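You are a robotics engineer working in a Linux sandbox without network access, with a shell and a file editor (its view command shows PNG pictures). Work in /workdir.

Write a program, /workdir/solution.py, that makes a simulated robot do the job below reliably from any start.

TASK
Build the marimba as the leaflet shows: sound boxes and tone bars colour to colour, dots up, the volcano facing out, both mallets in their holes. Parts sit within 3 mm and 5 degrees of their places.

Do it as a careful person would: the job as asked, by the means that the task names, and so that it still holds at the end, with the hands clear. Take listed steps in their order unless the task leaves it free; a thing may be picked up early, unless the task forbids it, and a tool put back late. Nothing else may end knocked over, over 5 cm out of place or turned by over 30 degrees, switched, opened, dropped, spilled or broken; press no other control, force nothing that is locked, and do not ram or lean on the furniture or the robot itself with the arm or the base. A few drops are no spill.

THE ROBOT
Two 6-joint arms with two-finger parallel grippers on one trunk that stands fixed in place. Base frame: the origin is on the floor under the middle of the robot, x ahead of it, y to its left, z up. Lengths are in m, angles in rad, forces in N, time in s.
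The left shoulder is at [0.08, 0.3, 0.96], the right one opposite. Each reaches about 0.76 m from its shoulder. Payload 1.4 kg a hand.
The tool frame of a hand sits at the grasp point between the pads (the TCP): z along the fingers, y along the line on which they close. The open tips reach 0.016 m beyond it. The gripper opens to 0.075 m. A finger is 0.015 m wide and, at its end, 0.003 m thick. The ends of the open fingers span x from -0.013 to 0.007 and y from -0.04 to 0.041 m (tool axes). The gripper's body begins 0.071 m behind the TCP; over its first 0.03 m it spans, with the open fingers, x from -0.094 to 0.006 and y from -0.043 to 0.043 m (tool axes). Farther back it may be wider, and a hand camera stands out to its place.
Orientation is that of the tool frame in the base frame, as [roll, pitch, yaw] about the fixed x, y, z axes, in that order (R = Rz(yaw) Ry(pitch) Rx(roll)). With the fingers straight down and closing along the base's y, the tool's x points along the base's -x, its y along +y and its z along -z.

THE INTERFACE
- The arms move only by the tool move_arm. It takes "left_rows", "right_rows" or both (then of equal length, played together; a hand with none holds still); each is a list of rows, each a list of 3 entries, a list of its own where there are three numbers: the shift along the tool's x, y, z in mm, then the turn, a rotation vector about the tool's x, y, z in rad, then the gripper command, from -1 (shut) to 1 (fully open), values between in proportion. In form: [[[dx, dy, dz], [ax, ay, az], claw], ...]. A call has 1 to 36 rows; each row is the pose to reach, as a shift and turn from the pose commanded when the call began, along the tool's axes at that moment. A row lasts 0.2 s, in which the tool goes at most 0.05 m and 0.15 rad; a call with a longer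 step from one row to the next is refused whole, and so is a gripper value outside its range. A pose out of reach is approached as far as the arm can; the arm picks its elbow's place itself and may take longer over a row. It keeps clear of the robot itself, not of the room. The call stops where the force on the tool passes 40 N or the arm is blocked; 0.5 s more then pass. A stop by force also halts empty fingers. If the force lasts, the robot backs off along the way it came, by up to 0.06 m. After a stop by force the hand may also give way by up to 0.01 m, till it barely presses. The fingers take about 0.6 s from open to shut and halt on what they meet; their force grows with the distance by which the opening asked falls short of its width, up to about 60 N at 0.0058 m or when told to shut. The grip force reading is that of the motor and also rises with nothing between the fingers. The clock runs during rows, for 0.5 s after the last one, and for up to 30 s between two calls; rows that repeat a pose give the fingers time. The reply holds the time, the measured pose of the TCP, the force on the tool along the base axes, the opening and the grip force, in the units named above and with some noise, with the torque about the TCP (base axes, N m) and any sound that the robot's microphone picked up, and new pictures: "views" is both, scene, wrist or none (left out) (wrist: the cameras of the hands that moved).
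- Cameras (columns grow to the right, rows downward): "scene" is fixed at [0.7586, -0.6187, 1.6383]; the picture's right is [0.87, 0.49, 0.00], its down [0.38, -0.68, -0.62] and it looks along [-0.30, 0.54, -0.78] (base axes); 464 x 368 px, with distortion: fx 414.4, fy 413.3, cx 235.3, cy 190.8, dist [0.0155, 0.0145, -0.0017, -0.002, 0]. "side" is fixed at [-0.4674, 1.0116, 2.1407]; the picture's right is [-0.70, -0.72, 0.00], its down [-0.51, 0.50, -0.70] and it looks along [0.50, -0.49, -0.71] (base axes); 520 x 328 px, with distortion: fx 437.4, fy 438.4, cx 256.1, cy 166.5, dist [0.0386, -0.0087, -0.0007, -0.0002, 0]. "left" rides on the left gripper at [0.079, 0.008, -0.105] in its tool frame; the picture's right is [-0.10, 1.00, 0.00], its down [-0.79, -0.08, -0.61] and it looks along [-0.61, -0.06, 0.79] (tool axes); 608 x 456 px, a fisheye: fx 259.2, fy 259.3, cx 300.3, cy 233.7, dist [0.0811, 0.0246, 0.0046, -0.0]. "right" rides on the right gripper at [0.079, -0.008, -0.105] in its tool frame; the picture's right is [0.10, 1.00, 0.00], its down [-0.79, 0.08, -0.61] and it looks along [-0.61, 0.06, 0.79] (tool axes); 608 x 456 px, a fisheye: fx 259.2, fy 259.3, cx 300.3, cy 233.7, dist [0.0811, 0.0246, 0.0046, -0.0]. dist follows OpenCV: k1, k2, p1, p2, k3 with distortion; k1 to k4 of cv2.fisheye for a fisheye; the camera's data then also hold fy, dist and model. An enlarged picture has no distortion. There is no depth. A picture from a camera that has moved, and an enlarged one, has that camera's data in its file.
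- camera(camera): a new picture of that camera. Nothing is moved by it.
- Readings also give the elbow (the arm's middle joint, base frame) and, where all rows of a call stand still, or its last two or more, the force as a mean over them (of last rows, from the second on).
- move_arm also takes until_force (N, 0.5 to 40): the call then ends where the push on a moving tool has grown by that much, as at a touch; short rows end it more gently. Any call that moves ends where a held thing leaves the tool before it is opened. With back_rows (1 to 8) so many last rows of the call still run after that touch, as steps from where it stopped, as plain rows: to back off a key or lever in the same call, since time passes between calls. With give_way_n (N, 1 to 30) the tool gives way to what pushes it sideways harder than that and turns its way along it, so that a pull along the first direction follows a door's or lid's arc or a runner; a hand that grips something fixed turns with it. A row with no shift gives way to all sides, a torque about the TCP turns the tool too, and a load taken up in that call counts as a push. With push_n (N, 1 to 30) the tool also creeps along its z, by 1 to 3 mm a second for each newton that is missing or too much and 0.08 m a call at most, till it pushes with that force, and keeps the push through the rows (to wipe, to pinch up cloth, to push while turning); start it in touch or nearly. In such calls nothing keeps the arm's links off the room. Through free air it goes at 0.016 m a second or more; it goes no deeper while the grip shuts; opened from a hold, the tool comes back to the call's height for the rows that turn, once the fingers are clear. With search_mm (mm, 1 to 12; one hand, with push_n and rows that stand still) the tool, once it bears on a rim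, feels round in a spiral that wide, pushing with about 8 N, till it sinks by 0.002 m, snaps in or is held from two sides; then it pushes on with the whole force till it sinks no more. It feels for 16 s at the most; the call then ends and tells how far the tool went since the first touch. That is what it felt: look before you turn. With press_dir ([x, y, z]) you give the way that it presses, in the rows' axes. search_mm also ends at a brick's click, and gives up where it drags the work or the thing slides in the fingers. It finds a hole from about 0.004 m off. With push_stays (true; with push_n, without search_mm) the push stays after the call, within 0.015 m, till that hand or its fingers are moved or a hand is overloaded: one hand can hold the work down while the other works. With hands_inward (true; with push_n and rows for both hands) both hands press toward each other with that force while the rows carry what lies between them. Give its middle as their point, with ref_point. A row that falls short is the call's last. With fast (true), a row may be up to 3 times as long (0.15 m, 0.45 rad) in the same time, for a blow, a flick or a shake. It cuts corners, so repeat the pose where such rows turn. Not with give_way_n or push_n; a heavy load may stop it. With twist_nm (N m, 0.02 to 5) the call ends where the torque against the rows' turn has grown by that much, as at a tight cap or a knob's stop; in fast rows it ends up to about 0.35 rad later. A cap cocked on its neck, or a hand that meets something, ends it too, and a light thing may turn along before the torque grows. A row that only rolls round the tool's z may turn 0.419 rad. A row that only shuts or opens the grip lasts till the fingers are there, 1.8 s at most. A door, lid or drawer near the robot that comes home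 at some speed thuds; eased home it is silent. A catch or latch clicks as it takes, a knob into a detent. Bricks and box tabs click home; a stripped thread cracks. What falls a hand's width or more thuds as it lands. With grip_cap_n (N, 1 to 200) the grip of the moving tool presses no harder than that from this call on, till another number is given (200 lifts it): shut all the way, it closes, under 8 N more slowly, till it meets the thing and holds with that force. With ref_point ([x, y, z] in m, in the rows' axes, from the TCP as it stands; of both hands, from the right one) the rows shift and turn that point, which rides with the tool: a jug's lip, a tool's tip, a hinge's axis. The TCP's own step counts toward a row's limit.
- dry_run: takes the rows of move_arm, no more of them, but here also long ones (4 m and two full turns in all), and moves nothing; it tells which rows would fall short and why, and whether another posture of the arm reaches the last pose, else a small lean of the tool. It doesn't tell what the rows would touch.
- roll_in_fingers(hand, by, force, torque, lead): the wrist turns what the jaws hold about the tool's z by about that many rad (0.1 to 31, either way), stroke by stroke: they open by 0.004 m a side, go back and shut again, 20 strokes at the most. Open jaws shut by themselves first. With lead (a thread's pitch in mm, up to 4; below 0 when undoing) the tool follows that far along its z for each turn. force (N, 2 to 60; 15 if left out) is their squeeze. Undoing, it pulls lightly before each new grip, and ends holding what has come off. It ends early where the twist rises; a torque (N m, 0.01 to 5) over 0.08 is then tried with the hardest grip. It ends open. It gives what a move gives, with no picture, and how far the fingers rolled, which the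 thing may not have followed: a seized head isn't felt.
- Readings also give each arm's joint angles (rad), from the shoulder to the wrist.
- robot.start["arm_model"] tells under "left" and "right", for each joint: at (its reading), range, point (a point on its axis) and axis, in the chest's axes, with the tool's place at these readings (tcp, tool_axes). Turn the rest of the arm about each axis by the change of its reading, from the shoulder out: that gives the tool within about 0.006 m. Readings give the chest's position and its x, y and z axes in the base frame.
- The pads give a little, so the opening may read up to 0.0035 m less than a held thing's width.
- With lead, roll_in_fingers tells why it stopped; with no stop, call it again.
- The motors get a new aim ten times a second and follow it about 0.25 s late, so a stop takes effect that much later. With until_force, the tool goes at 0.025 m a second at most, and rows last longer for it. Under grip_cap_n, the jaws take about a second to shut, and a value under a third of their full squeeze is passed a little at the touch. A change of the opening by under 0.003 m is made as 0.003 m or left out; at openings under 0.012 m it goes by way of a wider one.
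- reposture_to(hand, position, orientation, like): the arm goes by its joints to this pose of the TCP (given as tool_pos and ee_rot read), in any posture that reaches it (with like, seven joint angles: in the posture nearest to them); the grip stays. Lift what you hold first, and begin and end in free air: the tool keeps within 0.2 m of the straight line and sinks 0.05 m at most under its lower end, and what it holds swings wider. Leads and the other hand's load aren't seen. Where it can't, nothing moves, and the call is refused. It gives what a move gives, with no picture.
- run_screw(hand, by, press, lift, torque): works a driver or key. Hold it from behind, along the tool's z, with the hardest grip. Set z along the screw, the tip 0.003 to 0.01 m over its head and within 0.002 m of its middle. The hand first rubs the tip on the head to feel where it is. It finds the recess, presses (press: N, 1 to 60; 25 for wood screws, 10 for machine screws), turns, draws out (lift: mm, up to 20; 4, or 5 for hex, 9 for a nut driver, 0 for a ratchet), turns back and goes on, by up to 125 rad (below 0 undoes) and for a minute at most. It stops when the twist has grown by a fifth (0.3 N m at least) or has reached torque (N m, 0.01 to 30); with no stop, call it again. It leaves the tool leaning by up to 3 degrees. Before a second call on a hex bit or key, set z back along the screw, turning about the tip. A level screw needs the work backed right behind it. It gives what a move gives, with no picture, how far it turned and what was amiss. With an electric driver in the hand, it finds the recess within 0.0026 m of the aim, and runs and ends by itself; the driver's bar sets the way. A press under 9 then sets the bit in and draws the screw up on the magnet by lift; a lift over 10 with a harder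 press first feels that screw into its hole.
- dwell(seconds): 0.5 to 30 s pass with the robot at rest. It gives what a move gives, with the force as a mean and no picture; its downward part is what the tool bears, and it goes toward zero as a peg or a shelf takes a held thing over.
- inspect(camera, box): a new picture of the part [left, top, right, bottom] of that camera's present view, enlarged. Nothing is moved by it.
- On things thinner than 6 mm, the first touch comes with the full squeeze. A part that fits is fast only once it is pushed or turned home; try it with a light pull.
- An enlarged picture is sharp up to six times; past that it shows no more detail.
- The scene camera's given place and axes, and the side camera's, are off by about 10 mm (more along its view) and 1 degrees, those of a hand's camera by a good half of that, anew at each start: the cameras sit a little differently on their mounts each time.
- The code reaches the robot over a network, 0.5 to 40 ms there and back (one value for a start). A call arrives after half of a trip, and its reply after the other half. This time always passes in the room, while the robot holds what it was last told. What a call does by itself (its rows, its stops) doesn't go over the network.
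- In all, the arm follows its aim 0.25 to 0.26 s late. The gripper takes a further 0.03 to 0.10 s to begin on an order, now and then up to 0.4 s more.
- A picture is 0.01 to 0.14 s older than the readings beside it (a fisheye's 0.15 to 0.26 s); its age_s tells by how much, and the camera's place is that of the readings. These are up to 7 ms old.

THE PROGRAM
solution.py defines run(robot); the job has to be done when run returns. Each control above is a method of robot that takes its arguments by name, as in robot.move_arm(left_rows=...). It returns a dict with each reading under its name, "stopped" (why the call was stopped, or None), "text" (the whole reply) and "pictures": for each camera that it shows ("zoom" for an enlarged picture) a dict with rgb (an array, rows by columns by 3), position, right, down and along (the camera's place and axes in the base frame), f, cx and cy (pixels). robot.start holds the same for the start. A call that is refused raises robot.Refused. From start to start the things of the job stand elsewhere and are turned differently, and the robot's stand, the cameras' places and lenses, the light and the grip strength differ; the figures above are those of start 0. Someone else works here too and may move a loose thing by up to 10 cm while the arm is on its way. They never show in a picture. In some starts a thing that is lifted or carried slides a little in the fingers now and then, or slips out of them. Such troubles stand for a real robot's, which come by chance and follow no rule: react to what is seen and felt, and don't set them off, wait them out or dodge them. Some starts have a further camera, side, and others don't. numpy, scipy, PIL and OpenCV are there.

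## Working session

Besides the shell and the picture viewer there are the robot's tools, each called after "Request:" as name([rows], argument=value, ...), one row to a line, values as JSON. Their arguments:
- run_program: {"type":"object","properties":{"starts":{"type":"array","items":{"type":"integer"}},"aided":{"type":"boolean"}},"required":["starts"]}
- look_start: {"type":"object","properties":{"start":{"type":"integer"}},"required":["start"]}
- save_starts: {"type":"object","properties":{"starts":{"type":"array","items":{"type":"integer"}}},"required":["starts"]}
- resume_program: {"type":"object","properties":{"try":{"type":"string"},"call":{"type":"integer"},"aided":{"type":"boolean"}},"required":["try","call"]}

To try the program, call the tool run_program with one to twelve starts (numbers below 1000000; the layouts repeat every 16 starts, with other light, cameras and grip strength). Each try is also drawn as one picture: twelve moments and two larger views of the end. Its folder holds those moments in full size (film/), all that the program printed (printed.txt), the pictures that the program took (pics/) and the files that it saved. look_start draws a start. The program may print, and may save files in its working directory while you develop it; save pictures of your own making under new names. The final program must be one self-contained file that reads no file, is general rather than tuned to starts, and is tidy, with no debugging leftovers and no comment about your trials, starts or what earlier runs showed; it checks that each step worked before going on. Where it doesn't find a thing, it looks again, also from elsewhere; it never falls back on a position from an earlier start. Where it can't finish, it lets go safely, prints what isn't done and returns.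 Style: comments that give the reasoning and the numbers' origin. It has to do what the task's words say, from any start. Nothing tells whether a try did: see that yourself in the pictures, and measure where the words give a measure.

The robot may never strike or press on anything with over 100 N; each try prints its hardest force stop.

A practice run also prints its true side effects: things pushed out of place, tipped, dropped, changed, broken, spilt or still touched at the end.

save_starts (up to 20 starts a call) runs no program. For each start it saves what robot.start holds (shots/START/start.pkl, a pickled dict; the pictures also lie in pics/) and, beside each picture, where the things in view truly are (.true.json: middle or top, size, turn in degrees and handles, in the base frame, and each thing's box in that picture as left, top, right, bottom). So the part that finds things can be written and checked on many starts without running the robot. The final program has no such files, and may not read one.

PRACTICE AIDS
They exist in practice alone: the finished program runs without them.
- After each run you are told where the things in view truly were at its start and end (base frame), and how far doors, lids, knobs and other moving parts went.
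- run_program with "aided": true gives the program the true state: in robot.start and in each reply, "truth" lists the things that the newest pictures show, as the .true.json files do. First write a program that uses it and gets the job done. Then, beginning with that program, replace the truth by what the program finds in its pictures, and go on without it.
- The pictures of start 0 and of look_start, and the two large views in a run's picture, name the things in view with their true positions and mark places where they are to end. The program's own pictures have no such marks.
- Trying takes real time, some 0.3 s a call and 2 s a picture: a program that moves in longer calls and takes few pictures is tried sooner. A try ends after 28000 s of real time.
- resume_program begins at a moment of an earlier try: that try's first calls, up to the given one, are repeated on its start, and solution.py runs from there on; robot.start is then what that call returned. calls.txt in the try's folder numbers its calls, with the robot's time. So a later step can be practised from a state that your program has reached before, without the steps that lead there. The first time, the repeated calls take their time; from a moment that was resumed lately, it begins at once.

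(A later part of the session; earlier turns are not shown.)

```bash
cd /workdir; ls; wc -l src/*.py dev/*.py
```

```text
data
dev
pics
runs
shots
solution.py
src
start0
v
   105 src/a_geom.py
   201 src/b_shape.py
   148 src/c_models.py
   298 src/d_fit.py
   240 src/e_arm.py
   180 src/f_find.py
   244 src/g_world.py
   112 src/h_plan.py
     5 dev/build.py
    44 dev/c1.py
    24 dev/c10.py
    25 dev/c11.py
     6 dev/c2.py
    28 dev/c3.py
    32 dev/c4.py
    17 dev/c5.py
    16 dev/c6.py
    13 dev/c7.py
     9 dev/c8.py
    25 dev/c9.py
    49 dev/d1.py
    46 dev/d2.py
    21 dev/d3.py
    30 dev/d4.py
    15 dev/draw.py
    37 dev/kin.py
    29 dev/lib.py
    23 dev/m1.py
    25 dev/m2.py
    40 dev/m3.py
    20 dev/m4.py
    26 dev/m5.py
    22 dev/m6.py
    12 dev/mont.py
    10 dev/p1.py
    21 dev/p2.py
    84 dev/pmodels.py
     9 dev/spy.py
    20 dev/stitch.py
    30 dev/survey_base.py
     7 dev/t.py
    15 dev/top.py
    59 dev/tri.py
     6 dev/truth.py
    38 dev/x1.py
    30 dev/x2.py
    23 dev/x3.py
  2519 total
```

```bash
cd /workdir; cat src/a_geom.py src/b_shape.py src/c_models.py
```

```text
import itertools

import cv2
import numpy as np
from scipy.ndimage import gaussian_filter
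from scipy.spatial import ConvexHull
from scipy.spatial.transform import Rotation

# ======================================================================================
# Rigid motions
# ======================================================================================

MM = 1e-3
DEG = np.pi / 180
UP = np.array([0.0, 0.0, 1.0])


def turn_about(axis, angle):
    """Rotation matrices about the x, y or z axis (0, 1, 2); angle may be an array."""
    angle = np.asarray(angle, float)
    R = np.zeros(angle.shape + (3, 3))
    i, j = (axis + 1) % 3, (axis + 2) % 3
    R[..., axis, axis] = 1
    R[..., i, i] = R[..., j, j] = np.cos(angle)
    R[..., j, i] = np.sin(angle)
    R[..., i, j] = -np.sin(angle)
    return R


def rx(angle):
    return turn_about(0, angle)


def ry(angle):
    return turn_about(1, angle)


def rz(angle):
    return turn_about(2, angle)


def pose(R=np.eye(3), p=(0, 0, 0)):
    """4 x 4 poses from rotations and positions; either may be a stack."""
    R, p = np.asarray(R, float), np.asarray(p, float)
    T = np.zeros(np.broadcast_shapes(R.shape[:-2], p.shape[:-1]) + (4, 4))
    T[..., :3, :3], T[..., :3, 3], T[..., 3, 3] = R, p, 1
    return T


def shift(p):
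    return pose(p=p)


HALF_TURN = pose(rz(np.pi))


def inv(T):
    Rt = np.swapaxes(T[..., :3, :3], -1, -2)
    return pose(Rt, -(Rt @ T[..., :3, 3:])[..., 0])


def carry(T, points):
    """Points (n, 3) of a body, seen from where the body has the pose or poses T."""
    return np.asarray(points) @ np.swapaxes(T[..., :3, :3], -1, -2) + T[..., None, :3, 3]


def spot(T, point):
    return T[..., :3, :3] @ np.asarray(point, float) + T[..., :3, 3]


def rexp(v):
    return Rotation.from_rotvec(v).as_matrix()


def rlog(R):
    return Rotation.from_matrix(R).as_rotvec()


def norm(v):
    return np.linalg.norm(v, axis=-1)


def unit(v):
    v = np.asarray(v, float)
    return v / np.maximum(norm(v), 1e-12)[..., None]


def gap(A, B):
    """Distance and angle between two poses."""
    return norm(A[:3, 3] - B[:3, 3]), norm(rlog(A[:3, :3].T @ B[:3, :3]))


def blend(A, B, shares):
    """Poses on the straight way from A to B."""
    shares = np.asarray(shares, float)[..., None]
    turn = rlog(A[:3, :3].T @ B[:3, :3])
    return pose(A[:3, :3] @ rexp(shares * turn), A[:3, 3] + shares * (B[:3, 3] - A[:3, 3]))


def heading(T):
    return np.arctan2(T[1, 0], T[0, 0])


def grid(*axes):
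    return np.array(list(itertools.product(*axes)), float)
# ======================================================================================
# Shapes: unions of convex pieces, which can be hit by rays and whose edges can be sought
# ======================================================================================

# What a surface is made of, with its red, green and blue in the light that makes the table mid grey,
# before the camera rounds off the highlights. Measured in pictures of the kit.
PAINTS = {
    "red": (245, 50, 41), "orange": (307, 144, 55), "yellow": (289, 244, 74), "green": (74, 182, 83),
    "teal": (56, 190, 195), "blue": (59, 91, 216), "purple": (124, 66, 188), "pink": (311, 145, 212),
    "wood": (178, 120, 68), "dark": (57, 35, 25), "felt": (49, 43, 37), "brass": (130, 75, 22),
    "bar": (134, 59, 39), "hole": (24, 9, 7), "cream": (239, 208, 141), "stick": (211, 160, 96),
    "head": (65, 49, 39), "robot": (58, 54, 52), "table": (150, 150, 148), "paper": (273, 273, 290),
    "pine": (29, 64, 32), "maroon": (110, 20, 14), "unknown": (150, 130, 110),
}
PAINT = {name: k for k, name in enumerate(PAINTS)}
COLOURS = list(PAINTS)[:8]
EDGE_STEP = 1.5 * MM


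def cuboid(xs, ys, zs):
    return grid(xs, ys, zs)


def frustum(*levels):
    """Rectangles (half x, half y, z) round the z axis."""
    return np.vstack([grid((-x, x), (-y, y), (z,)) for x, y, z in levels])


def lathe(x, y, levels, sides=12):
    """Circles (radius, z) round an upright axis, as polygons of the same mean radius."""
    a = (np.arange(sides) + 0.5) * 2 * np.pi / sides
    grow = 2 / (1 + np.cos(np.pi / sides))
    return np.vstack([np.c_[x + r * grow * np.cos(a), y + r * grow * np.sin(a), np.full(sides, z)]
                      for r, z in levels])


def rod(start, end, radius, sides=10):
    along = unit(np.subtract(end, start))
    across = unit(np.cross(along, np.eye(3)[np.abs(along).argmin()]))
    levels = [(radius, 0), (radius, norm(np.subtract(end, start)))]
    return lathe(0, 0, levels, sides) @ [across, np.cross(along, across), along] + start


class Shape:
    """pieces: (corners in mm, paint[, "round" or "mute"]). Of a round piece only the outline
    and the sharp rims show as edges; a mute piece hides things but its edges aren't sought.
    blocks: the coarser six-sided solids that moves keep clear of; the pieces if left out."""

    def __init__(self, pieces, blocks=None):
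        self.corners = [np.asarray(piece[0], float) * MM for piece in pieces]
        self.paints = np.array([PAINT[piece[1]] for piece in pieces])
        planes = [self.faces(corners) for corners in self.corners]
        most = max(map(len, planes))
        padded = np.array([np.vstack([p, np.tile(p[0], (most - len(p), 1))]) for p in planes], np.float32)
        self.normals, self.offsets = padded[..., :3].copy(), padded[..., 3].copy()
        self.centres = np.array([(c.min(0) + c.max(0)) / 2 for c in self.corners], np.float32)
        self.radii = np.array([norm(c - m).max() for c, m in zip(self.corners, self.centres)], np.float32)
        everything = np.vstack(self.corners)
        self.low, self.high = everything.min(0), everything.max(0)
        self.middle, self.radius = (self.low + self.high) / 2, norm(self.high - self.low) / 2
        self.hull = everything[ConvexHull(everything).vertices]
        self.sample_edges(planes, [piece[2] if len(piece) > 2 else "" for piece in pieces])
        self.sample_skin()
        self.blocks = np.array([c for c in self.corners if len(c) == 8]) if blocks is None else np.array(blocks) * MM
        # The outward normals of the long sides that the shape can lie on: those that its middle is over.
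        around = self.faces(self.blocks.reshape(-1, 3))
        heights = -around[:, :3] @ self.middle - around[:, 3]
        below = self.middle + heights[:, None] * around[:, :3]
        self.sides = around[((below @ around[:, :3].T + around[:, 3]).max(1) < 1e-6) & (heights < 0.03), :3]

    @staticmethod
    def faces(corners):
        found = []
        for plane in ConvexHull(corners).equations:
            if not any(np.abs(plane - other).max() < 1e-5 for other in found):
                found.append(plane)
        return np.array(found)

    def sample_edges(self, planes, styles):
        rows = []
        for k, (corners, faces, style) in enumerate(zip(self.corners, planes, styles)):
            if style == "mute":
                continue
            on = np.abs(corners @ faces[:, :3].T + faces[:, 3]) < 1e-6
            for i, j in zip(*np.nonzero(np.triu(on.astype(int) @ on.T >= 2, 1))):
                first, second = faces[on[i] & on[j], :3][:2]
                length = norm(corners[j] - corners[i])
                count = int(round(length / EDGE_STEP + 0.1))
                soft = style == "round" and first @ second > 0.68
                for share in (np.arange(count) + 0.5) / max(count, 1):
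                    rows.append([*(corners[i] + share * (corners[j] - corners[i])),
                                 *(corners[j] - corners[i]) / length, *first, *second, soft, k, i, j, share])
        rows = np.array(rows).reshape(-1, 17)
        outside = rows[:, :3] + 0.2 * MM * unit(rows[:, 6:9] + rows[:, 9:12])
        rows = rows[self.depth_inside(outside) < 0]
        # In random order, so that any leading share of the samples is spread over all the edges.
        rows = rows[np.random.default_rng(0).permutation(len(rows))]
        self.edge_points, self.edge_ways = rows[:, :3], rows[:, 3:6]
        self.edge_faces, self.edge_soft = rows[:, 6:12].reshape(-1, 2, 3), rows[:, 12] > 0
        self.edge_source = rows[:, 13:]

    def sample_skin(self, count=4000):
        """Points spread evenly over the outside, in random order, with their normals and paints."""
        hulls = [ConvexHull(corners) for corners in self.corners]
        triangles = np.vstack([hull.points[hull.simplices] for hull in hulls])
        normals = np.vstack([hull.equations[:, :3] for hull in hulls])
        paints = np.repeat(self.paints, [len(hull.simplices) for hull in hulls])
        areas = norm(np.cross(triangles[:, 1] - triangles[:, 0], triangles[:, 2] - triangles[:, 0])) / 2
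        rng = np.random.default_rng(0)
        chosen = rng.choice(len(areas), count, p=areas / areas.sum())
        points = np.einsum("nk,nkc->nc", rng.dirichlet([1, 1, 1], count), triangles[chosen])
        bare = self.depth_inside(points + 0.03 * MM * normals[chosen]) < 0
        self.skin, self.skin_normals, self.skin_paints = points[bare], normals[chosen[bare]], paints[chosen[bare]]
        self.area = areas.sum() * bare.mean()

    def depth_inside(self, points):
        """How deep each point lies in the shape; below zero outside."""
        return np.max([-(points @ n.T + d).max(1) for n, d in zip(self.normals, self.offsets)], 0)

    def cast(self, origin, rays):
        """For the unit rays that hit: their index, the distance, the piece and the face's normal."""
        origin, rays = origin.astype(np.float32), rays.astype(np.float32)
        towards = self.centres - origin
        along = rays @ towards.T
        ray, piece = np.nonzero((along ** 2 > (towards ** 2).sum(1) - self.radii ** 2) & (along > -self.radii))
        slope = np.einsum("pkc,pc->pk", self.normals[piece], rays[ray])
        slope[np.abs(slope) < 1e-9] = 1e-9
        reach = -(self.normals @ origin + self.offsets)[piece] / slope
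        entries = np.where(slope < 0, reach, -np.inf)
        face, entry = entries.argmax(1), entries.max(1)
        hits = np.nonzero((entry < np.where(slope > 0, reach, np.inf).min(1)) & (entry > 0))[0]
        hits = hits[np.argsort(entry[hits])]
        hits = hits[np.unique(ray[hits], return_index=True)[1]]
        return ray[hits], entry[hits], piece[hits], self.normals[piece[hits], face[hits]]


class Thing:
    """A shape at a pose in the base frame."""

    def __init__(self, name, shape, T):
        self.name, self.shape, self.T = name, shape, T

    @property
    def centre(self):
        return spot(self.T, self.shape.middle)


def trace(origin, rays, things):
    """What each ray meets first: distance, index of the thing (-1: none), paint, normal."""
    depth, owner = np.full(len(rays), 9.0), np.full(len(rays), -1)
    paint, normal = np.full(len(rays), PAINT["unknown"]), np.tile(UP, (len(rays), 1))
    for k, thing in enumerate(things):
        towards, R = thing.centre - origin, thing.T[:3, :3]
        along = rays @ towards
        near = np.nonzero((along ** 2 > towards @ towards - thing.shape.radius ** 2)
                          & (along > -thing.shape.radius))[0]
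        if len(near):
            ray, distance, piece, face = thing.shape.cast((origin - thing.T[:3, 3]) @ R, rays[near] @ R)
            first = distance < depth[near[ray]]
            ray = near[ray[first]]
            depth[ray], owner[ray] = distance[first], k
            paint[ray], normal[ray] = thing.shape.paints[piece[first]], face[first] @ R.T
    return depth, owner, paint, normal


def block_axes(corners):
    """The six face normals and the three edge directions of blocks (n, 8, 3)."""
    c = corners.reshape(-1, 2, 2, 2, 3)
    faces = np.stack([c[:, 0], c[:, 1], c[:, :, 0], c[:, :, 1], c[:, :, :, 0], c[:, :, :, 1]], 1)
    normals = np.cross(faces[:, :, 1, 1] - faces[:, :, 0, 0], faces[:, :, 1, 0] - faces[:, :, 0, 1])
    return unit(normals), unit((faces[:, 1::2] - faces[:, ::2]).sum((2, 3)))


def clearance(moving, fixed, enough, pads=0.0):
    """For each of several placings (p, n, 8, 3) of some blocks, their least distance from the fixed
    blocks (m, 8, 3), or (p, m, 8, 3) if those differ too, less each moving block's pad. It is the
    widest gap along any separating axis: below zero in an overlap, and never more than `enough`."""
    moving, fixed = np.asarray(moving, np.float32), np.asarray(fixed, np.float32)
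    pads, least = np.broadcast_to(pads, moving.shape[1]), np.full(len(moving), float(enough))
    low, high = moving.min(2) - (pads + enough)[:, None], moving.max(2) + (pads + enough)[:, None]
    if fixed.ndim == 3 and len(moving):
        fixed = fixed[((fixed.max(1) > low.min((0, 1))) & (fixed.min(1) < high.max((0, 1)))).all(1)]
    near, bottom, top = True, fixed.min(-2)[..., None, :, :], fixed.max(-2)[..., None, :, :]
    for axis in range(3):
        near = near & (low[..., axis, None] < top[..., axis]) & (high[..., axis, None] > bottom[..., axis])
    pairs = np.array(np.nonzero(near))
    for start in range(0, pairs.shape[1], 4000):
        placing, own, other = pairs[:, start:start + 4000]
        first, second = moving[placing, own], fixed[other] if fixed.ndim == 3 else fixed[placing, other]
        (normals_1, edges_1), (normals_2, edges_2) = block_axes(first), block_axes(second)
        crossed = unit(np.cross(edges_1[:, :, None], edges_2[:, None]).reshape(-1, 9, 3) + [0, 0, 1e-6])
        axes = np.swapaxes(np.concatenate([normals_1, normals_2, crossed], 1), 1, 2).astype(np.float32)
        first, second = first @ axes, second @ axes
        gaps = np.maximum(first.min(1) - second.max(1), second.min(1) - first.max(1)).max(1)
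        np.minimum.at(least, placing, gaps - pads[own])
    return least


def blocks_at(blocks, T):
    """Blocks (n, 8, 3) of a body at one pose or several."""
    return carry(T, blocks.reshape(-1, 3)).reshape(T.shape[:-2] + blocks.shape)
# ======================================================================================
# The kit, the furniture and the robot's own links, in mm, as measured in pictures of them
# ======================================================================================

TABLE_TOP = 0.74
DECK, RAIL, PIN_TOP, SILL = 117.0, 142.5, 161.0, 73.0
FINGER_TIP, MALLET_FOOT = 12.0, 85.0


def slot_x(k):
    """Where note k (0: red) sits along the frame: red at the tall wall, pink at the mallets' block."""
    return (k - 3.5) * 46


def bar_length(k):
    return 190 - 9 * k


def box_length(k):
    return 120 - 7 * k


def rail_y(x):
    """The rails run under the bars' nodes, which lie 0.224 of a bar's length from its ends."""
    return 0.276 * bar_length(x / 46 + 3.5)


def slotted(ends, middles, half_x, half_y, zs):
    """The webs of a plate between a row of slots."""
    xs = [ends[0]] + [x + side * half_x for x in middles for side in (-1, 1)] + [ends[1]]
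    return [(cuboid(span, (-half_y, half_y), zs), "wood") for span in zip(xs[::2], xs[1::2])]


def disc(x, y, z, radius, paint):
    return lathe(x, y, [(radius, z), (radius, z + 0.1)], 14), paint, "round"


def frame_shape():
    """x runs from the tall wall to the block; the panel's guides are on the -y side."""
    wall, deck_z = cuboid((-219, -201), (-84.5, 84.5), (0, RAIL)), (DECK - 9.5, DECK)
    pieces = [(wall, "dark"), (cuboid((-92, 92), (-89.4, -70), (SILL - 7, SILL)), "dark")]
    pieces += [(cuboid((200, 241.5), (-70, 70), zs), "dark") for zs in ((83, DECK), (0, 27.5))]
    pieces += slotted((-201, 200), slot_x(np.arange(8)), 14.7, 18.7, deck_z)
    blocks = [wall, pieces[1][0], cuboid((200, 241.5), (-70, 70), (0, DECK)), cuboid((-201, 200), (-70, 70), deck_z)]
    for s in (-1, 1):
        rail = np.array([(x, s * rail_y(x) + dy, z) for x in (-201, 200) for dy in (-5.3, 5.3) for z in (DECK, RAIL)])
        felt = np.c_[rail[:, :2], np.tile([RAIL, RAIL + 0.05], 4)]
        stretcher = cuboid((-201, 200), (s * 50, s * 66), (8, 24))
        pieces += [(rail, "wood"), (felt, "felt"), (stretcher, "dark"), disc(222, s * 32, DECK, 4.8, "hole"),
                   (cuboid((-201, 200), (s * 18.7, s * 70), deck_z), "wood"),
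                   (cuboid((200, 241.5), (s * 52, s * 70), (27.5, 83)), "dark"),
                   (cuboid((s * 81.7, s * 92), (-89.4, -70), (SILL, DECK)), "dark")]
        pieces += [(cuboid((s * 68.3, s * 81.7), ys, (SILL, DECK)), "dark") for ys in ((-89.4, -86), (-76.6, -70))]
        blocks += [rail, stretcher, cuboid((s * 68, s * 92), (-89.4, -70), (SILL, DECK))]
        for x in slot_x(np.arange(8)):
            y = s * rail_y(x)
            pieces.append((lathe(x, y, [(2.3, RAIL), (2.3, PIN_TOP - 4), (1.2, PIN_TOP - 0.5)], 8), "brass", "round"))
            blocks.append(cuboid((x - 2.5, x + 2.5), (y - 2.5, y + 2.5), (RAIL, PIN_TOP)))
    return Shape(pieces, blocks)


def rack_shape():
    pieces = [(cuboid((-240, 240), (-36, 36), (0, 6)), "wood")]
    pieces += slotted((-240, 240), (np.arange(8) - 3.5) * 50, 15.8, 19.9, (39, 49))
    for s in (-1, 1):
        pieces += [(cuboid((-240, 240), (s * 19.9, s * 30), (6, 49)), "wood"), disc(s * 222, 0, 49, 4.9, "hole")]
    return Shape(pieces, [pieces[0][0], cuboid((-240, 240), (-30, 30), (0, 49))])


def bar_shape(k):
    """The origin is in the middle, the dot on the +z side."""
    half = bar_length(k) / 2
    holes = [disc(0, s * rail_y(slot_x(k)), z, 3.5, "hole") for s in (-1, 1) for z in (6, -6.1)]
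    return Shape([(cuboid((-15, 15), (-half, half), (-6, 6)), "bar"), disc(0, 0, 6, 10.7, COLOURS[k])] + holes)


def box_shape(k):
    """The origin is in the middle, the collar and the mouth at the +z end."""
    top, colour = box_length(k) / 2, COLOURS[k]
    collar = frustum((15, 23, top - 20), (15, 23, top))
    body = frustum((2.3, 3.3, -top), (14, 18.4, 20 - top), (14, 18.4, top - 20))
    band, mouth = frustum((14.1, 18.5, top - 48), (14.1, 18.5, top - 36)), frustum((10.6, 14.8, top), (10.6, 14.8, top + 0.1))
    return Shape([(collar, colour), (body, "wood"), (band, colour), (mouth, "hole")], [collar, body[4:], body[:8]])


def panel_pieces(middle=0):
    """The picture is on the -y side; middle is the height of the panel's middle."""
    def painted(outline, paint, style=""):
        return [(x, y, z + middle) for x, z in outline for y in (-4.1, -4)], paint, style

    return [(cuboid((-80, 80), (-4, 4), (middle - 31, middle + 31)), "cream"),
            painted(grid((-78, 78), (-24, -14.5)), "maroon"),
            painted([(-46.5, -11.5), (-12, 20.5), (-2.5, 20.5), (31.5, -11.5)], "pine"),
            painted([(7.5, -11.5), (28.5, 8), (49.5, -11.5)], "pine"),
            painted(lathe(41, 17.5, [(6, 0)])[:, :2], "red", "round")]


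def stand_pieces():
    return [(cuboid((-49.5, 49.5), ys, zs), "wood")
            for ys, zs in (((-25, 25), (0, 6)), ((-17.3, -4.8), (6, 24.6)), ((4.8, 17.3), (6, 24.6)))]


def mallet_shape():
    """The origin is at the foot of the stick."""
    head = lathe(0, 0, [(8.5, 172), (12.8, 177), (12.8, 191), (7.5, 196)], 16)
    return Shape([(lathe(0, 0, [(3.9, 0), (3.9, 172)]), "stick", "round"), (head, "head", "round")],
                 [cuboid((-4, 4), (-4, 4), (0, 172)), cuboid((-12.5, 12.5), (-12.5, 12.5), (172, 196))])


def finger_shape(side):
    """Cross-sections (xs, ys, z) in the tool's frame with the jaws shut. What the hand's camera
    can't see of a finger, its broad root, is only in the blocks, and so is some reserve."""
    def wedges(sections):
        rings = [grid(xs, ys, (z,)) * [1, side, 1] for xs, ys, z in sections]
        return [np.vstack(pair) for pair in zip(rings, rings[1:])]

    seen = wedges([((-4.6, 6), (-0.5, 3), FINGER_TIP), ((-28.7, 6), (0.9, 6.9), -12), ((-62, 6), (3, 23), -51),
                   ((-62, 6), (3.7, 25), -64)])
    blocks = wedges([((-5, 6.5), (0, 3.2), FINGER_TIP + 0.5), ((-30, 6.5), (0, 7.2), -12), ((-50, 6.5), (1, 16), -33),
                     ((-97, 6.5), (2, 23), -48), ((-97, 6.5), (3, 27), -66)])
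    return Shape([(piece, "robot") for piece in seen], blocks)


def link_shape(*cuboids):
    return Shape([(cuboid(*spans), "robot", "mute") for spans in cuboids])


def seat(x, y, z):
    return shift(MM * np.array([x, y, z], float))


FRAME, RACK = frame_shape(), rack_shape()
BARS, BOXES = [bar_shape(k) for k in range(8)], [box_shape(k) for k in range(8)]
PANEL, MALLET = Shape(panel_pieces(), [panel_pieces()[0][0]]), mallet_shape()
STAND, STANDING_PANEL, IN_STAND = Shape(stand_pieces()), Shape(stand_pieces() + panel_pieces(41)), seat(0, 0, 41)
LEAFLET = Shape([([(x, y + dy, z) for x in (-210, 210) for y, z in ((0, 0), (149, 265)) for dy in (0, 2)], "paper")],
                [[(x, y, z) for x in (-210, 210) for z, ys in ((0, (-1, 180)), (265, (148, 180))) for y in ys]])
TABLE = Shape([(cuboid((0, 720), (-800, 800), (-30, 0)), "table", "mute")])
FINGERS = [finger_shape(side) for side in (-1, 1)]
# The hand is its plate, its round motor (two crossed blocks), the camera and the camera's stalk.
HAND = link_shape(((-94, 6), (-43, 43), (-87, -64)), ((-73, -15), (-18, 18), (-200, -87)),
                  ((-62, -26), (-29, 29), (-200, -87)), ((-85, -72), (-17, 17), (-109, -87)),
                  ((73, 101), (-22, 22), (-133, -103)), ((-15, 73), (-8, 8), (-124, -112)))
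WRIST = link_shape(((-30, 30), (-36, 36), (44, 104)), ((30, 100), (-28, 28), (-28, 28)), ((0, 70), (-32, 32), (20, 74)))
FOREARM_LINK = link_shape(((-34, 34), (-38, 38), (-34, 34)), ((-90, -30), (-28, 28), (0, 230)))
UPPER_LINK = link_shape(((-30, 30), (-36, 36), (85, 264)))
TRUNK = link_shape(((-81, 162), (-433, 433), (805, 858)), ((-80, -20), (-30, 30), (858, 1500)),
                   ((20, 115), (255, 345), (858, 995)), ((20, 115), (-345, -255), (858, 995)))
```

```bash
cd /workdir; cat src/d_fit.py
```

```text
# ======================================================================================
# Pictures, and fitting shapes to the edges in them
# ======================================================================================

# Shadows and gloss change lightness far more than hue, so lightness counts less in an edge.
LAB_WEIGHTS = np.array([0.6, 1.0, 1.0], np.float32)


def to_lab(rgb):
    return cv2.cvtColor(np.asarray(rgb, np.float32) / 255, cv2.COLOR_RGB2Lab) * LAB_WEIGHTS


def round_off(rgb):
    """How the cameras bend bright values toward white."""
    return rgb * 1.03 / (1 + (rgb / 255) ** 3.6) ** (1 / 3.6)


PAINT_LAB = to_lab(round_off(np.array([list(PAINTS.values())])))[0]


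def colour_codes(rgb):
    """A cell number for each colour: fine in hue and saturation, coarse in lightness."""
    red, green, blue = np.moveaxis(np.asarray(rgb, np.float32), -1, 0)
    total = red + green + blue + 30
    cells = [(red - green) / total * 56 + 24, (green - blue) / total * 56 + 30, np.log(total / 30) * 4.9]
    return np.ravel_multi_index([cell.astype(int) for cell in cells], CODE_CELLS, "clip").astype(np.uint16)


def colour_odds():
    """For each colour code and paint, the log of how much likelier the colour is on that paint than
    on any. Paints are tried under many lights: dim light is warm, having bounced off wood, and
    gloss adds white. A twentieth of all pixels are taken to show something else altogether."""
    rng, count = np.random.default_rng(0), 60000
    dimming = rng.normal(-0.05, 0.17, (count, 1)) + rng.exponential(0.45, (count, 1)) * (rng.random((count, 1)) < 0.64)
    warmth = np.maximum(dimming, 0) * rng.random((count, 1)) + rng.normal(0, 0.04, (count, 1))
    light = np.exp(-dimming - warmth * [-0.17, 0.19, 0.8] + rng.normal(0, 0.012, (count, 3)))
    gloss = rng.exponential(np.where(rng.random((count, 1)) < 0.34, 47, 5))
    vividness, noise = rng.normal(1, 0.055, (count, 1)), rng.normal(0, 1.2, (count, 3)) - rng.exponential(6, (count, 1))
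    shares = []
    for paint in PAINTS.values():
        rgb = round_off(np.hypot(paint * light, gloss * np.exp(-dimming / 2)))
        rgb = rgb * vividness + rgb.mean(1, keepdims=True) * (1 - vividness) + noise
        cells = np.bincount(colour_codes(np.maximum(rgb, 0)), minlength=np.prod(CODE_CELLS)).reshape(CODE_CELLS)
        shares.append(gaussian_filter(cells / count, 0.6).ravel())
    shares = np.transpose(shares)
    odds = np.log(0.95 * shares / (shares.mean(1, keepdims=True) + 2e-6) + 0.05)
    odds[:, PAINT["unknown"]] = 0.5
    return odds.astype(np.float32)


CODE_CELLS = (64, 56, 17)
ODDS = colour_odds()


class View:
    """An enlarged (so undistorted) picture with its camera's pose T: x right, y down, z along."""

    CELL = 4        # pixels to a cell of the chart

    def __init__(self, picture, camera="", postures=None, gains=(1, 1, 1)):
        self.raw, self.f, self.camera, self.postures = picture["rgb"], picture["f"], camera, postures
        self.centre = np.array([picture["cx"], picture["cy"]], float)
        self.size = np.array(self.raw.shape[1::-1])
        self.T, self.layers = camera_pose(picture), {}
        self.riders, self.others = [], []           # the robot's links: those that carry the camera, and the rest
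        self.balance(gains)

    def balance(self, gains):
        rgb = cv2.GaussianBlur(np.minimum(self.raw * np.float32(gains), 255), (0, 0), 0.7)
        self.lab, self.codes = to_lab(rgb), colour_codes(rgb)

    @property
    def eye(self):
        return self.T[:3, 3]

    def project(self, points):
        """Pixels and depths of points in the base frame."""
        local = (points - self.eye) @ self.T[:3, :3]
        return local[..., :2] / np.maximum(local[..., 2:], 1e-3) * self.f + self.centre, local[..., 2]

    def rays(self, pixels):
        flat = (pixels - self.centre) / self.f
        return unit(np.concatenate([flat, np.ones_like(flat[..., :1])], -1)) @ self.T[:3, :3].T

    def holds(self, pixels, border=3):
        return ((pixels > border) & (pixels < self.size - 1 - border)).all(-1)

    def slope(self, level):
        """Colour gradients of the picture at 1 / 2**level of its size."""
        small = self.lab
        for _ in range(level):
            small = cv2.pyrDown(small)
        return [cv2.Sobel(small, -1, dx, 1 - dx, scale=1 / 8) for dx in (1, 0)]

    def chart(self, scene):
        """The distance and the paint that a scene puts in each cell of the picture."""
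        columns, rows = (np.arange(0, side, self.CELL) + (self.CELL - 1) / 2 for side in self.size)
        depth, paint = np.full((len(rows), len(columns)), 9.0), np.full((len(rows), len(columns)), PAINT["unknown"])
        for thing in scene + self.riders + self.others:
            seen_as = inv(self.T) @ thing.T
            if thing not in self.layers or np.abs(self.layers[thing][0] - seen_as).max() > 0.002:
                outline, ahead = self.project(carry(thing.T, thing.shape.hull))
                low, high = (outline.min(0), outline.max(0)) if ahead.min() > 0.01 else ((0, 0), self.size * (ahead.max() > 0))
                window = tuple(slice(*np.searchsorted(axis, (low[k], high[k]))) for k, axis in ((1, rows), (0, columns)))
                pixels = np.stack(np.meshgrid(columns[window[1]], rows[window[0]]), -1)
                far, _, colour, _ = trace(self.eye, self.rays(pixels.reshape(-1, 2)), [thing])
                self.layers[thing] = seen_as, window, far.astype(np.float32), colour.astype(np.uint8)
            _, window, far, colour = self.layers[thing]
            nearer = far.reshape(depth[window].shape) < depth[window]
            depth[window][nearer], paint[window][nearer] = far[nearer.ravel()], colour[nearer.ravel()]
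        return depth, paint


def camera_pose(picture):
    axes = np.array([picture["right"], picture["down"], picture["along"]]).T
    return pose(rexp(rlog(axes)), picture["position"])


def lookup(image, pixels, smooth=True):
    """Values of an image at an array (n, m, 2) of pixels."""
    return cv2.remap(image, np.ascontiguousarray(pixels, np.float32), None,
                     cv2.INTER_LINEAR if smooth else cv2.INTER_NEAREST, borderMode=cv2.BORDER_REPLICATE)


class Edges:
    """The points on the edges of `sought` that a view should show, with the colour step
    expected across each. `scene` is everything that can hide them or lie behind them."""

    def __init__(self, view, sought, scene, spacing=4.0, most=900):
        self.view, scene = view, scene + view.riders + view.others
        found = [self.candidates(thing, scene.index(thing), spacing, most) for thing in sought]
        points, ways, owner, index = (np.concatenate(column) for column in zip(*found))
        pixels, depth = view.project(points)
        tangent = unit(view.project(points + 0.1 * MM * ways)[0] - pixels)
        across = tangent[:, ::-1] * [-1, 1]
        # A ray a little to each side tells whether the edge is in sight and what it divides.
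        sides = [trace(view.eye, view.rays(pixels + step * across), scene) for step in (-0.9, 0.9)]
        (d0, o0, p0, n0), (d1, o1, p1, n1) = sides
        distance = norm(points - view.eye)
        slack = 1 * MM + 5 * distance / view.f
        jump = np.abs(d0 - d1) > 2 * slack
        keep = ((np.abs(np.minimum(d0, d1) - distance) < slack) & ((o0 == owner) | (o1 == owner))
                & ((p0 != p1) | jump | ((n0 * n1).sum(1) < 0.8)))
        step = PAINT_LAB[p1] - PAINT_LAB[p0]
        plain = (norm(step) < 12) | (p0 == PAINT["unknown"]) | (p1 == PAINT["unknown"])
        self.points, self.pixels, self.across = points[keep], pixels[keep], across[keep]
        self.depth, self.owner, self.index = depth[keep], owner[keep], index[keep]
        self.step, self.plain = unit(step[keep]).astype(np.float32), plain[keep]
        self.scene = scene

    def candidates(self, thing, owner, spacing, most):
        shape, view = thing.shape, self.view
        sight = spot(inv(thing.T), view.eye) - shape.edge_points
        facing = np.einsum("nfc,nc->nf", shape.edge_faces, sight) > 0
        shown = np.where(shape.edge_soft, facing[:, 0] != facing[:, 1], facing.any(1))
        points = carry(thing.T, shape.edge_points)
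        pixels, depth = view.project(points)
        length = EDGE_STEP * view.f / np.maximum(depth, 0.01) * norm(np.cross(shape.edge_ways, unit(sight)))
        rank = np.arange(len(points)) / max(len(points), 1) * spacing / np.maximum(length, 1e-6)
        index = np.nonzero(shown & (rank < 1) & (depth > 0.03) & view.holds(pixels))[0]
        index = index[np.argsort(rank[index])[:most]]
        return points[index], shape.edge_ways[index] @ thing.T[:3, :3].T, np.full(len(index), owner), index

    def __len__(self):
        return len(self.points)

    def motion(self, freedoms):
        """Pixels moved by each point for a unit of each freedom: (n, 2, 6 * len(freedoms))."""
        view = self.view
        flat = (self.pixels - view.centre) / view.f
        axes = view.T[:3, :3].T
        pull = (axes[:2] - flat[:, :, None] * axes[2]) * (view.f / self.depth)[:, None, None]
        columns = []
        for freedom in freedoms:
            moves = np.array([thing in freedom.members for thing in self.scene], float)[self.owner]
            moves -= view in freedom.members
            twist = np.concatenate([pull, np.cross((self.points - freedom.centre)[:, None], pull)], 2)
            columns.append(moves[:, None, None] * twist @ freedom.basis)
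        return np.concatenate(columns, 2)

    def strength(self, slope, chosen=slice(None)):
        """The part of colour slopes (n, m, 3) across the edges that is of the expected kind."""
        size = np.sqrt(np.einsum("nmc,nmc->nm", slope, slope)) + 1e-3
        along = np.maximum(np.einsum("nmc,nc->nm", slope, self.step[chosen]), 0)
        return np.where(self.plain[chosen, None], 0.6 * size, along * along / size)

    def seek(self, reach):
        """The peaks of strength within `reach` pixels: offsets (n, m) and heights from 0 to 1."""
        steps = np.arange(-reach - 2, reach + 3.0)
        line = self.pixels[:, None] + steps[:, None] * self.across[:, None]
        beside = self.across[:, None, ::-1] * [-1.2, 1.2]
        colours = sum(lookup(self.view.lab, line + k * beside) for k in (-1, 0, 1)) / 3
        strength = self.strength((colours[:, 2:] - colours[:, :-2]) / 2)
        before, middle, after = strength[:, :-2], strength[:, 1:-1], strength[:, 2:]
        peak = (middle > before) & (middle >= after) & (middle > 0.8)
        offsets = steps[2:-2] + (before - after) / np.minimum(2 * (before + after - 2 * middle), -1e-6) * peak
        return offsets, peak * middle / (middle + 3)

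    def agreement(self):
        """For each point, from 0 to 1, how surely the picture has its edge just there."""
        if not len(self):
            return np.zeros(0)
        offsets, heights = self.seek(3)
        width = np.maximum(1.3, 0.6 * MM * self.view.f / self.depth)[:, None]
        return (np.minimum(2 * heights, 1) * np.exp(-0.5 * (offsets / width) ** 2)).max(1)


class Freedom:
    """Things and views that may move together, by about `shifts` and `turns` along the axes of `pivot`."""

    def __init__(self, members, pivot, shifts=0, turns=0):
        self.members = list(members) + [link for member in members for link in getattr(member, "riders", [])]
        self.centre, self.moved = pivot[:3, 3].copy(), np.zeros(6)
        self.basis = np.zeros((6, 6))
        self.basis[:3, :3], self.basis[3:, 3:] = pivot[:3, :3] * shifts, pivot[:3, :3] * turns

    def move(self, amount):
        twist = self.basis @ amount
        change = shift(self.centre + twist[:3]) @ pose(rexp(twist[3:])) @ shift(-self.centre)
        for member in self.members:
            member.T = change @ member.T
        self.centre, self.moved = self.centre + twist[:3], self.moved + amount


def apply_moves(freedoms, amounts):
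    for freedom, amount in zip(freedoms, amounts.reshape(-1, 6)):
        freedom.move(amount)


def fit_roughly(views, sought, scene, freedoms, tries=500, rounds=7):
    """Cross-entropy search through the freedoms' range, on ever finer copies of the pictures."""
    sets = []
    for view in views:
        edges = Edges(view, sought, scene, spacing=5, most=2400 // len(sought) + 100)
        chosen = np.lexsort((np.random.default_rng(0).random(len(edges)), edges.plain))[:max(400 // len(views), 150)]
        if len(chosen) > 5:
            sets.append((edges, chosen, edges.motion(freedoms)[chosen].astype(np.float32)))
    if not sets:
        return
    rng = np.random.default_rng(1)
    moved = np.concatenate([freedom.moved for freedom in freedoms])
    mean, spread = np.zeros(len(moved)), np.eye(len(moved)) * 1.3
    for _ in range(rounds):
        trials = mean + rng.standard_normal((tries, len(mean))) @ spread.T
        trials[0] = mean
        score, count, finest = 0, 0, True
        for edges, chosen, motion in sets:
            scatter = np.sqrt(((motion @ spread) ** 2).sum((1, 2)).mean())
            level = int(np.clip(np.log2(scatter / 2.5 + 1e-6), 0, 3))
            finest &= scatter < 2
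            pixels = edges.pixels[chosen, None] + np.swapaxes(motion @ trials.T.astype(np.float32), 1, 2)
            across = edges.across[chosen].astype(np.float32)
            slope = sum(lookup(image, pixels / 2 ** level, False) * across[:, k, None, None]
                        for k, image in enumerate(edges.view.slope(level)))
            strength = edges.strength(slope, chosen)
            score, count = score + (strength / (strength + 3)).sum(0), count + len(chosen)
        best = trials[np.argsort(0.002 * ((trials + moved) ** 2).sum(1) - score / count)[:tries // 12]]
        mean = best.mean(0)
        spread = np.linalg.cholesky(np.cov(best.T) + 0.15 * spread @ spread.T + 1e-9 * np.eye(len(mean)))
        if finest:
            break
    apply_moves(freedoms, mean)


def fit_finely(views, sought, scene, freedoms, reaches=(6, 3), most=700):
    """Robust least squares on the nearest fitting edges. Gives the covariance of the freedoms."""
    size = 6 * len(freedoms)
    information = np.eye(size)
    for reach in reaches:
        sets = [edges for edges in (Edges(view, sought, scene, most=most) for view in views) if len(edges)]
        if not sets:
            break
        slope = np.vstack([np.einsum("nc,nck->nk", e.across, e.motion(freedoms)) for e in sets])
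        offsets, heights = (np.vstack(column) for column in zip(*[e.seek(reach) for e in sets]))
        # Neighbouring points err alike, so each counts as a reading good to 2 px or 1 mm.
        trust = np.concatenate([np.where(e.plain, 0.6, 1) / (4 + (MM * e.view.f / e.depth) ** 2 / 2) for e in sets])
        moved, amounts = np.concatenate([freedom.moved for freedom in freedoms]), np.zeros(size)
        for width in np.geomspace(reach / 1.5, max(reach / 4, 0.9), 6):
            misses = offsets - (slope @ amounts)[:, None]
            weights = heights * np.exp(-0.5 * (misses / width) ** 2)
            pick = np.arange(len(misses)), weights.argmax(1)
            weighted = slope * (weights[pick] * trust)[:, None]
            information = weighted.T @ slope + np.eye(size)
            amounts = np.linalg.solve(information, weighted.T @ offsets[pick] - moved)
        apply_moves(freedoms, amounts)
    return np.linalg.inv(information)


def fit(views, sought, scene, freedoms):
    fit_roughly(views, sought, scene, freedoms)
    return fit_finely(views, sought, scene, freedoms)


def match(views, thing, scene):
    """How well a thing's clear edges agree with the pictures (0 to 1), and how many are in sight."""
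    scores = [edges.agreement()[~edges.plain] for edges in (Edges(view, [thing], scene) for view in views)]
    scores = np.concatenate(scores)
    return scores.sum() / (len(scores) + 3), len(scores)
```

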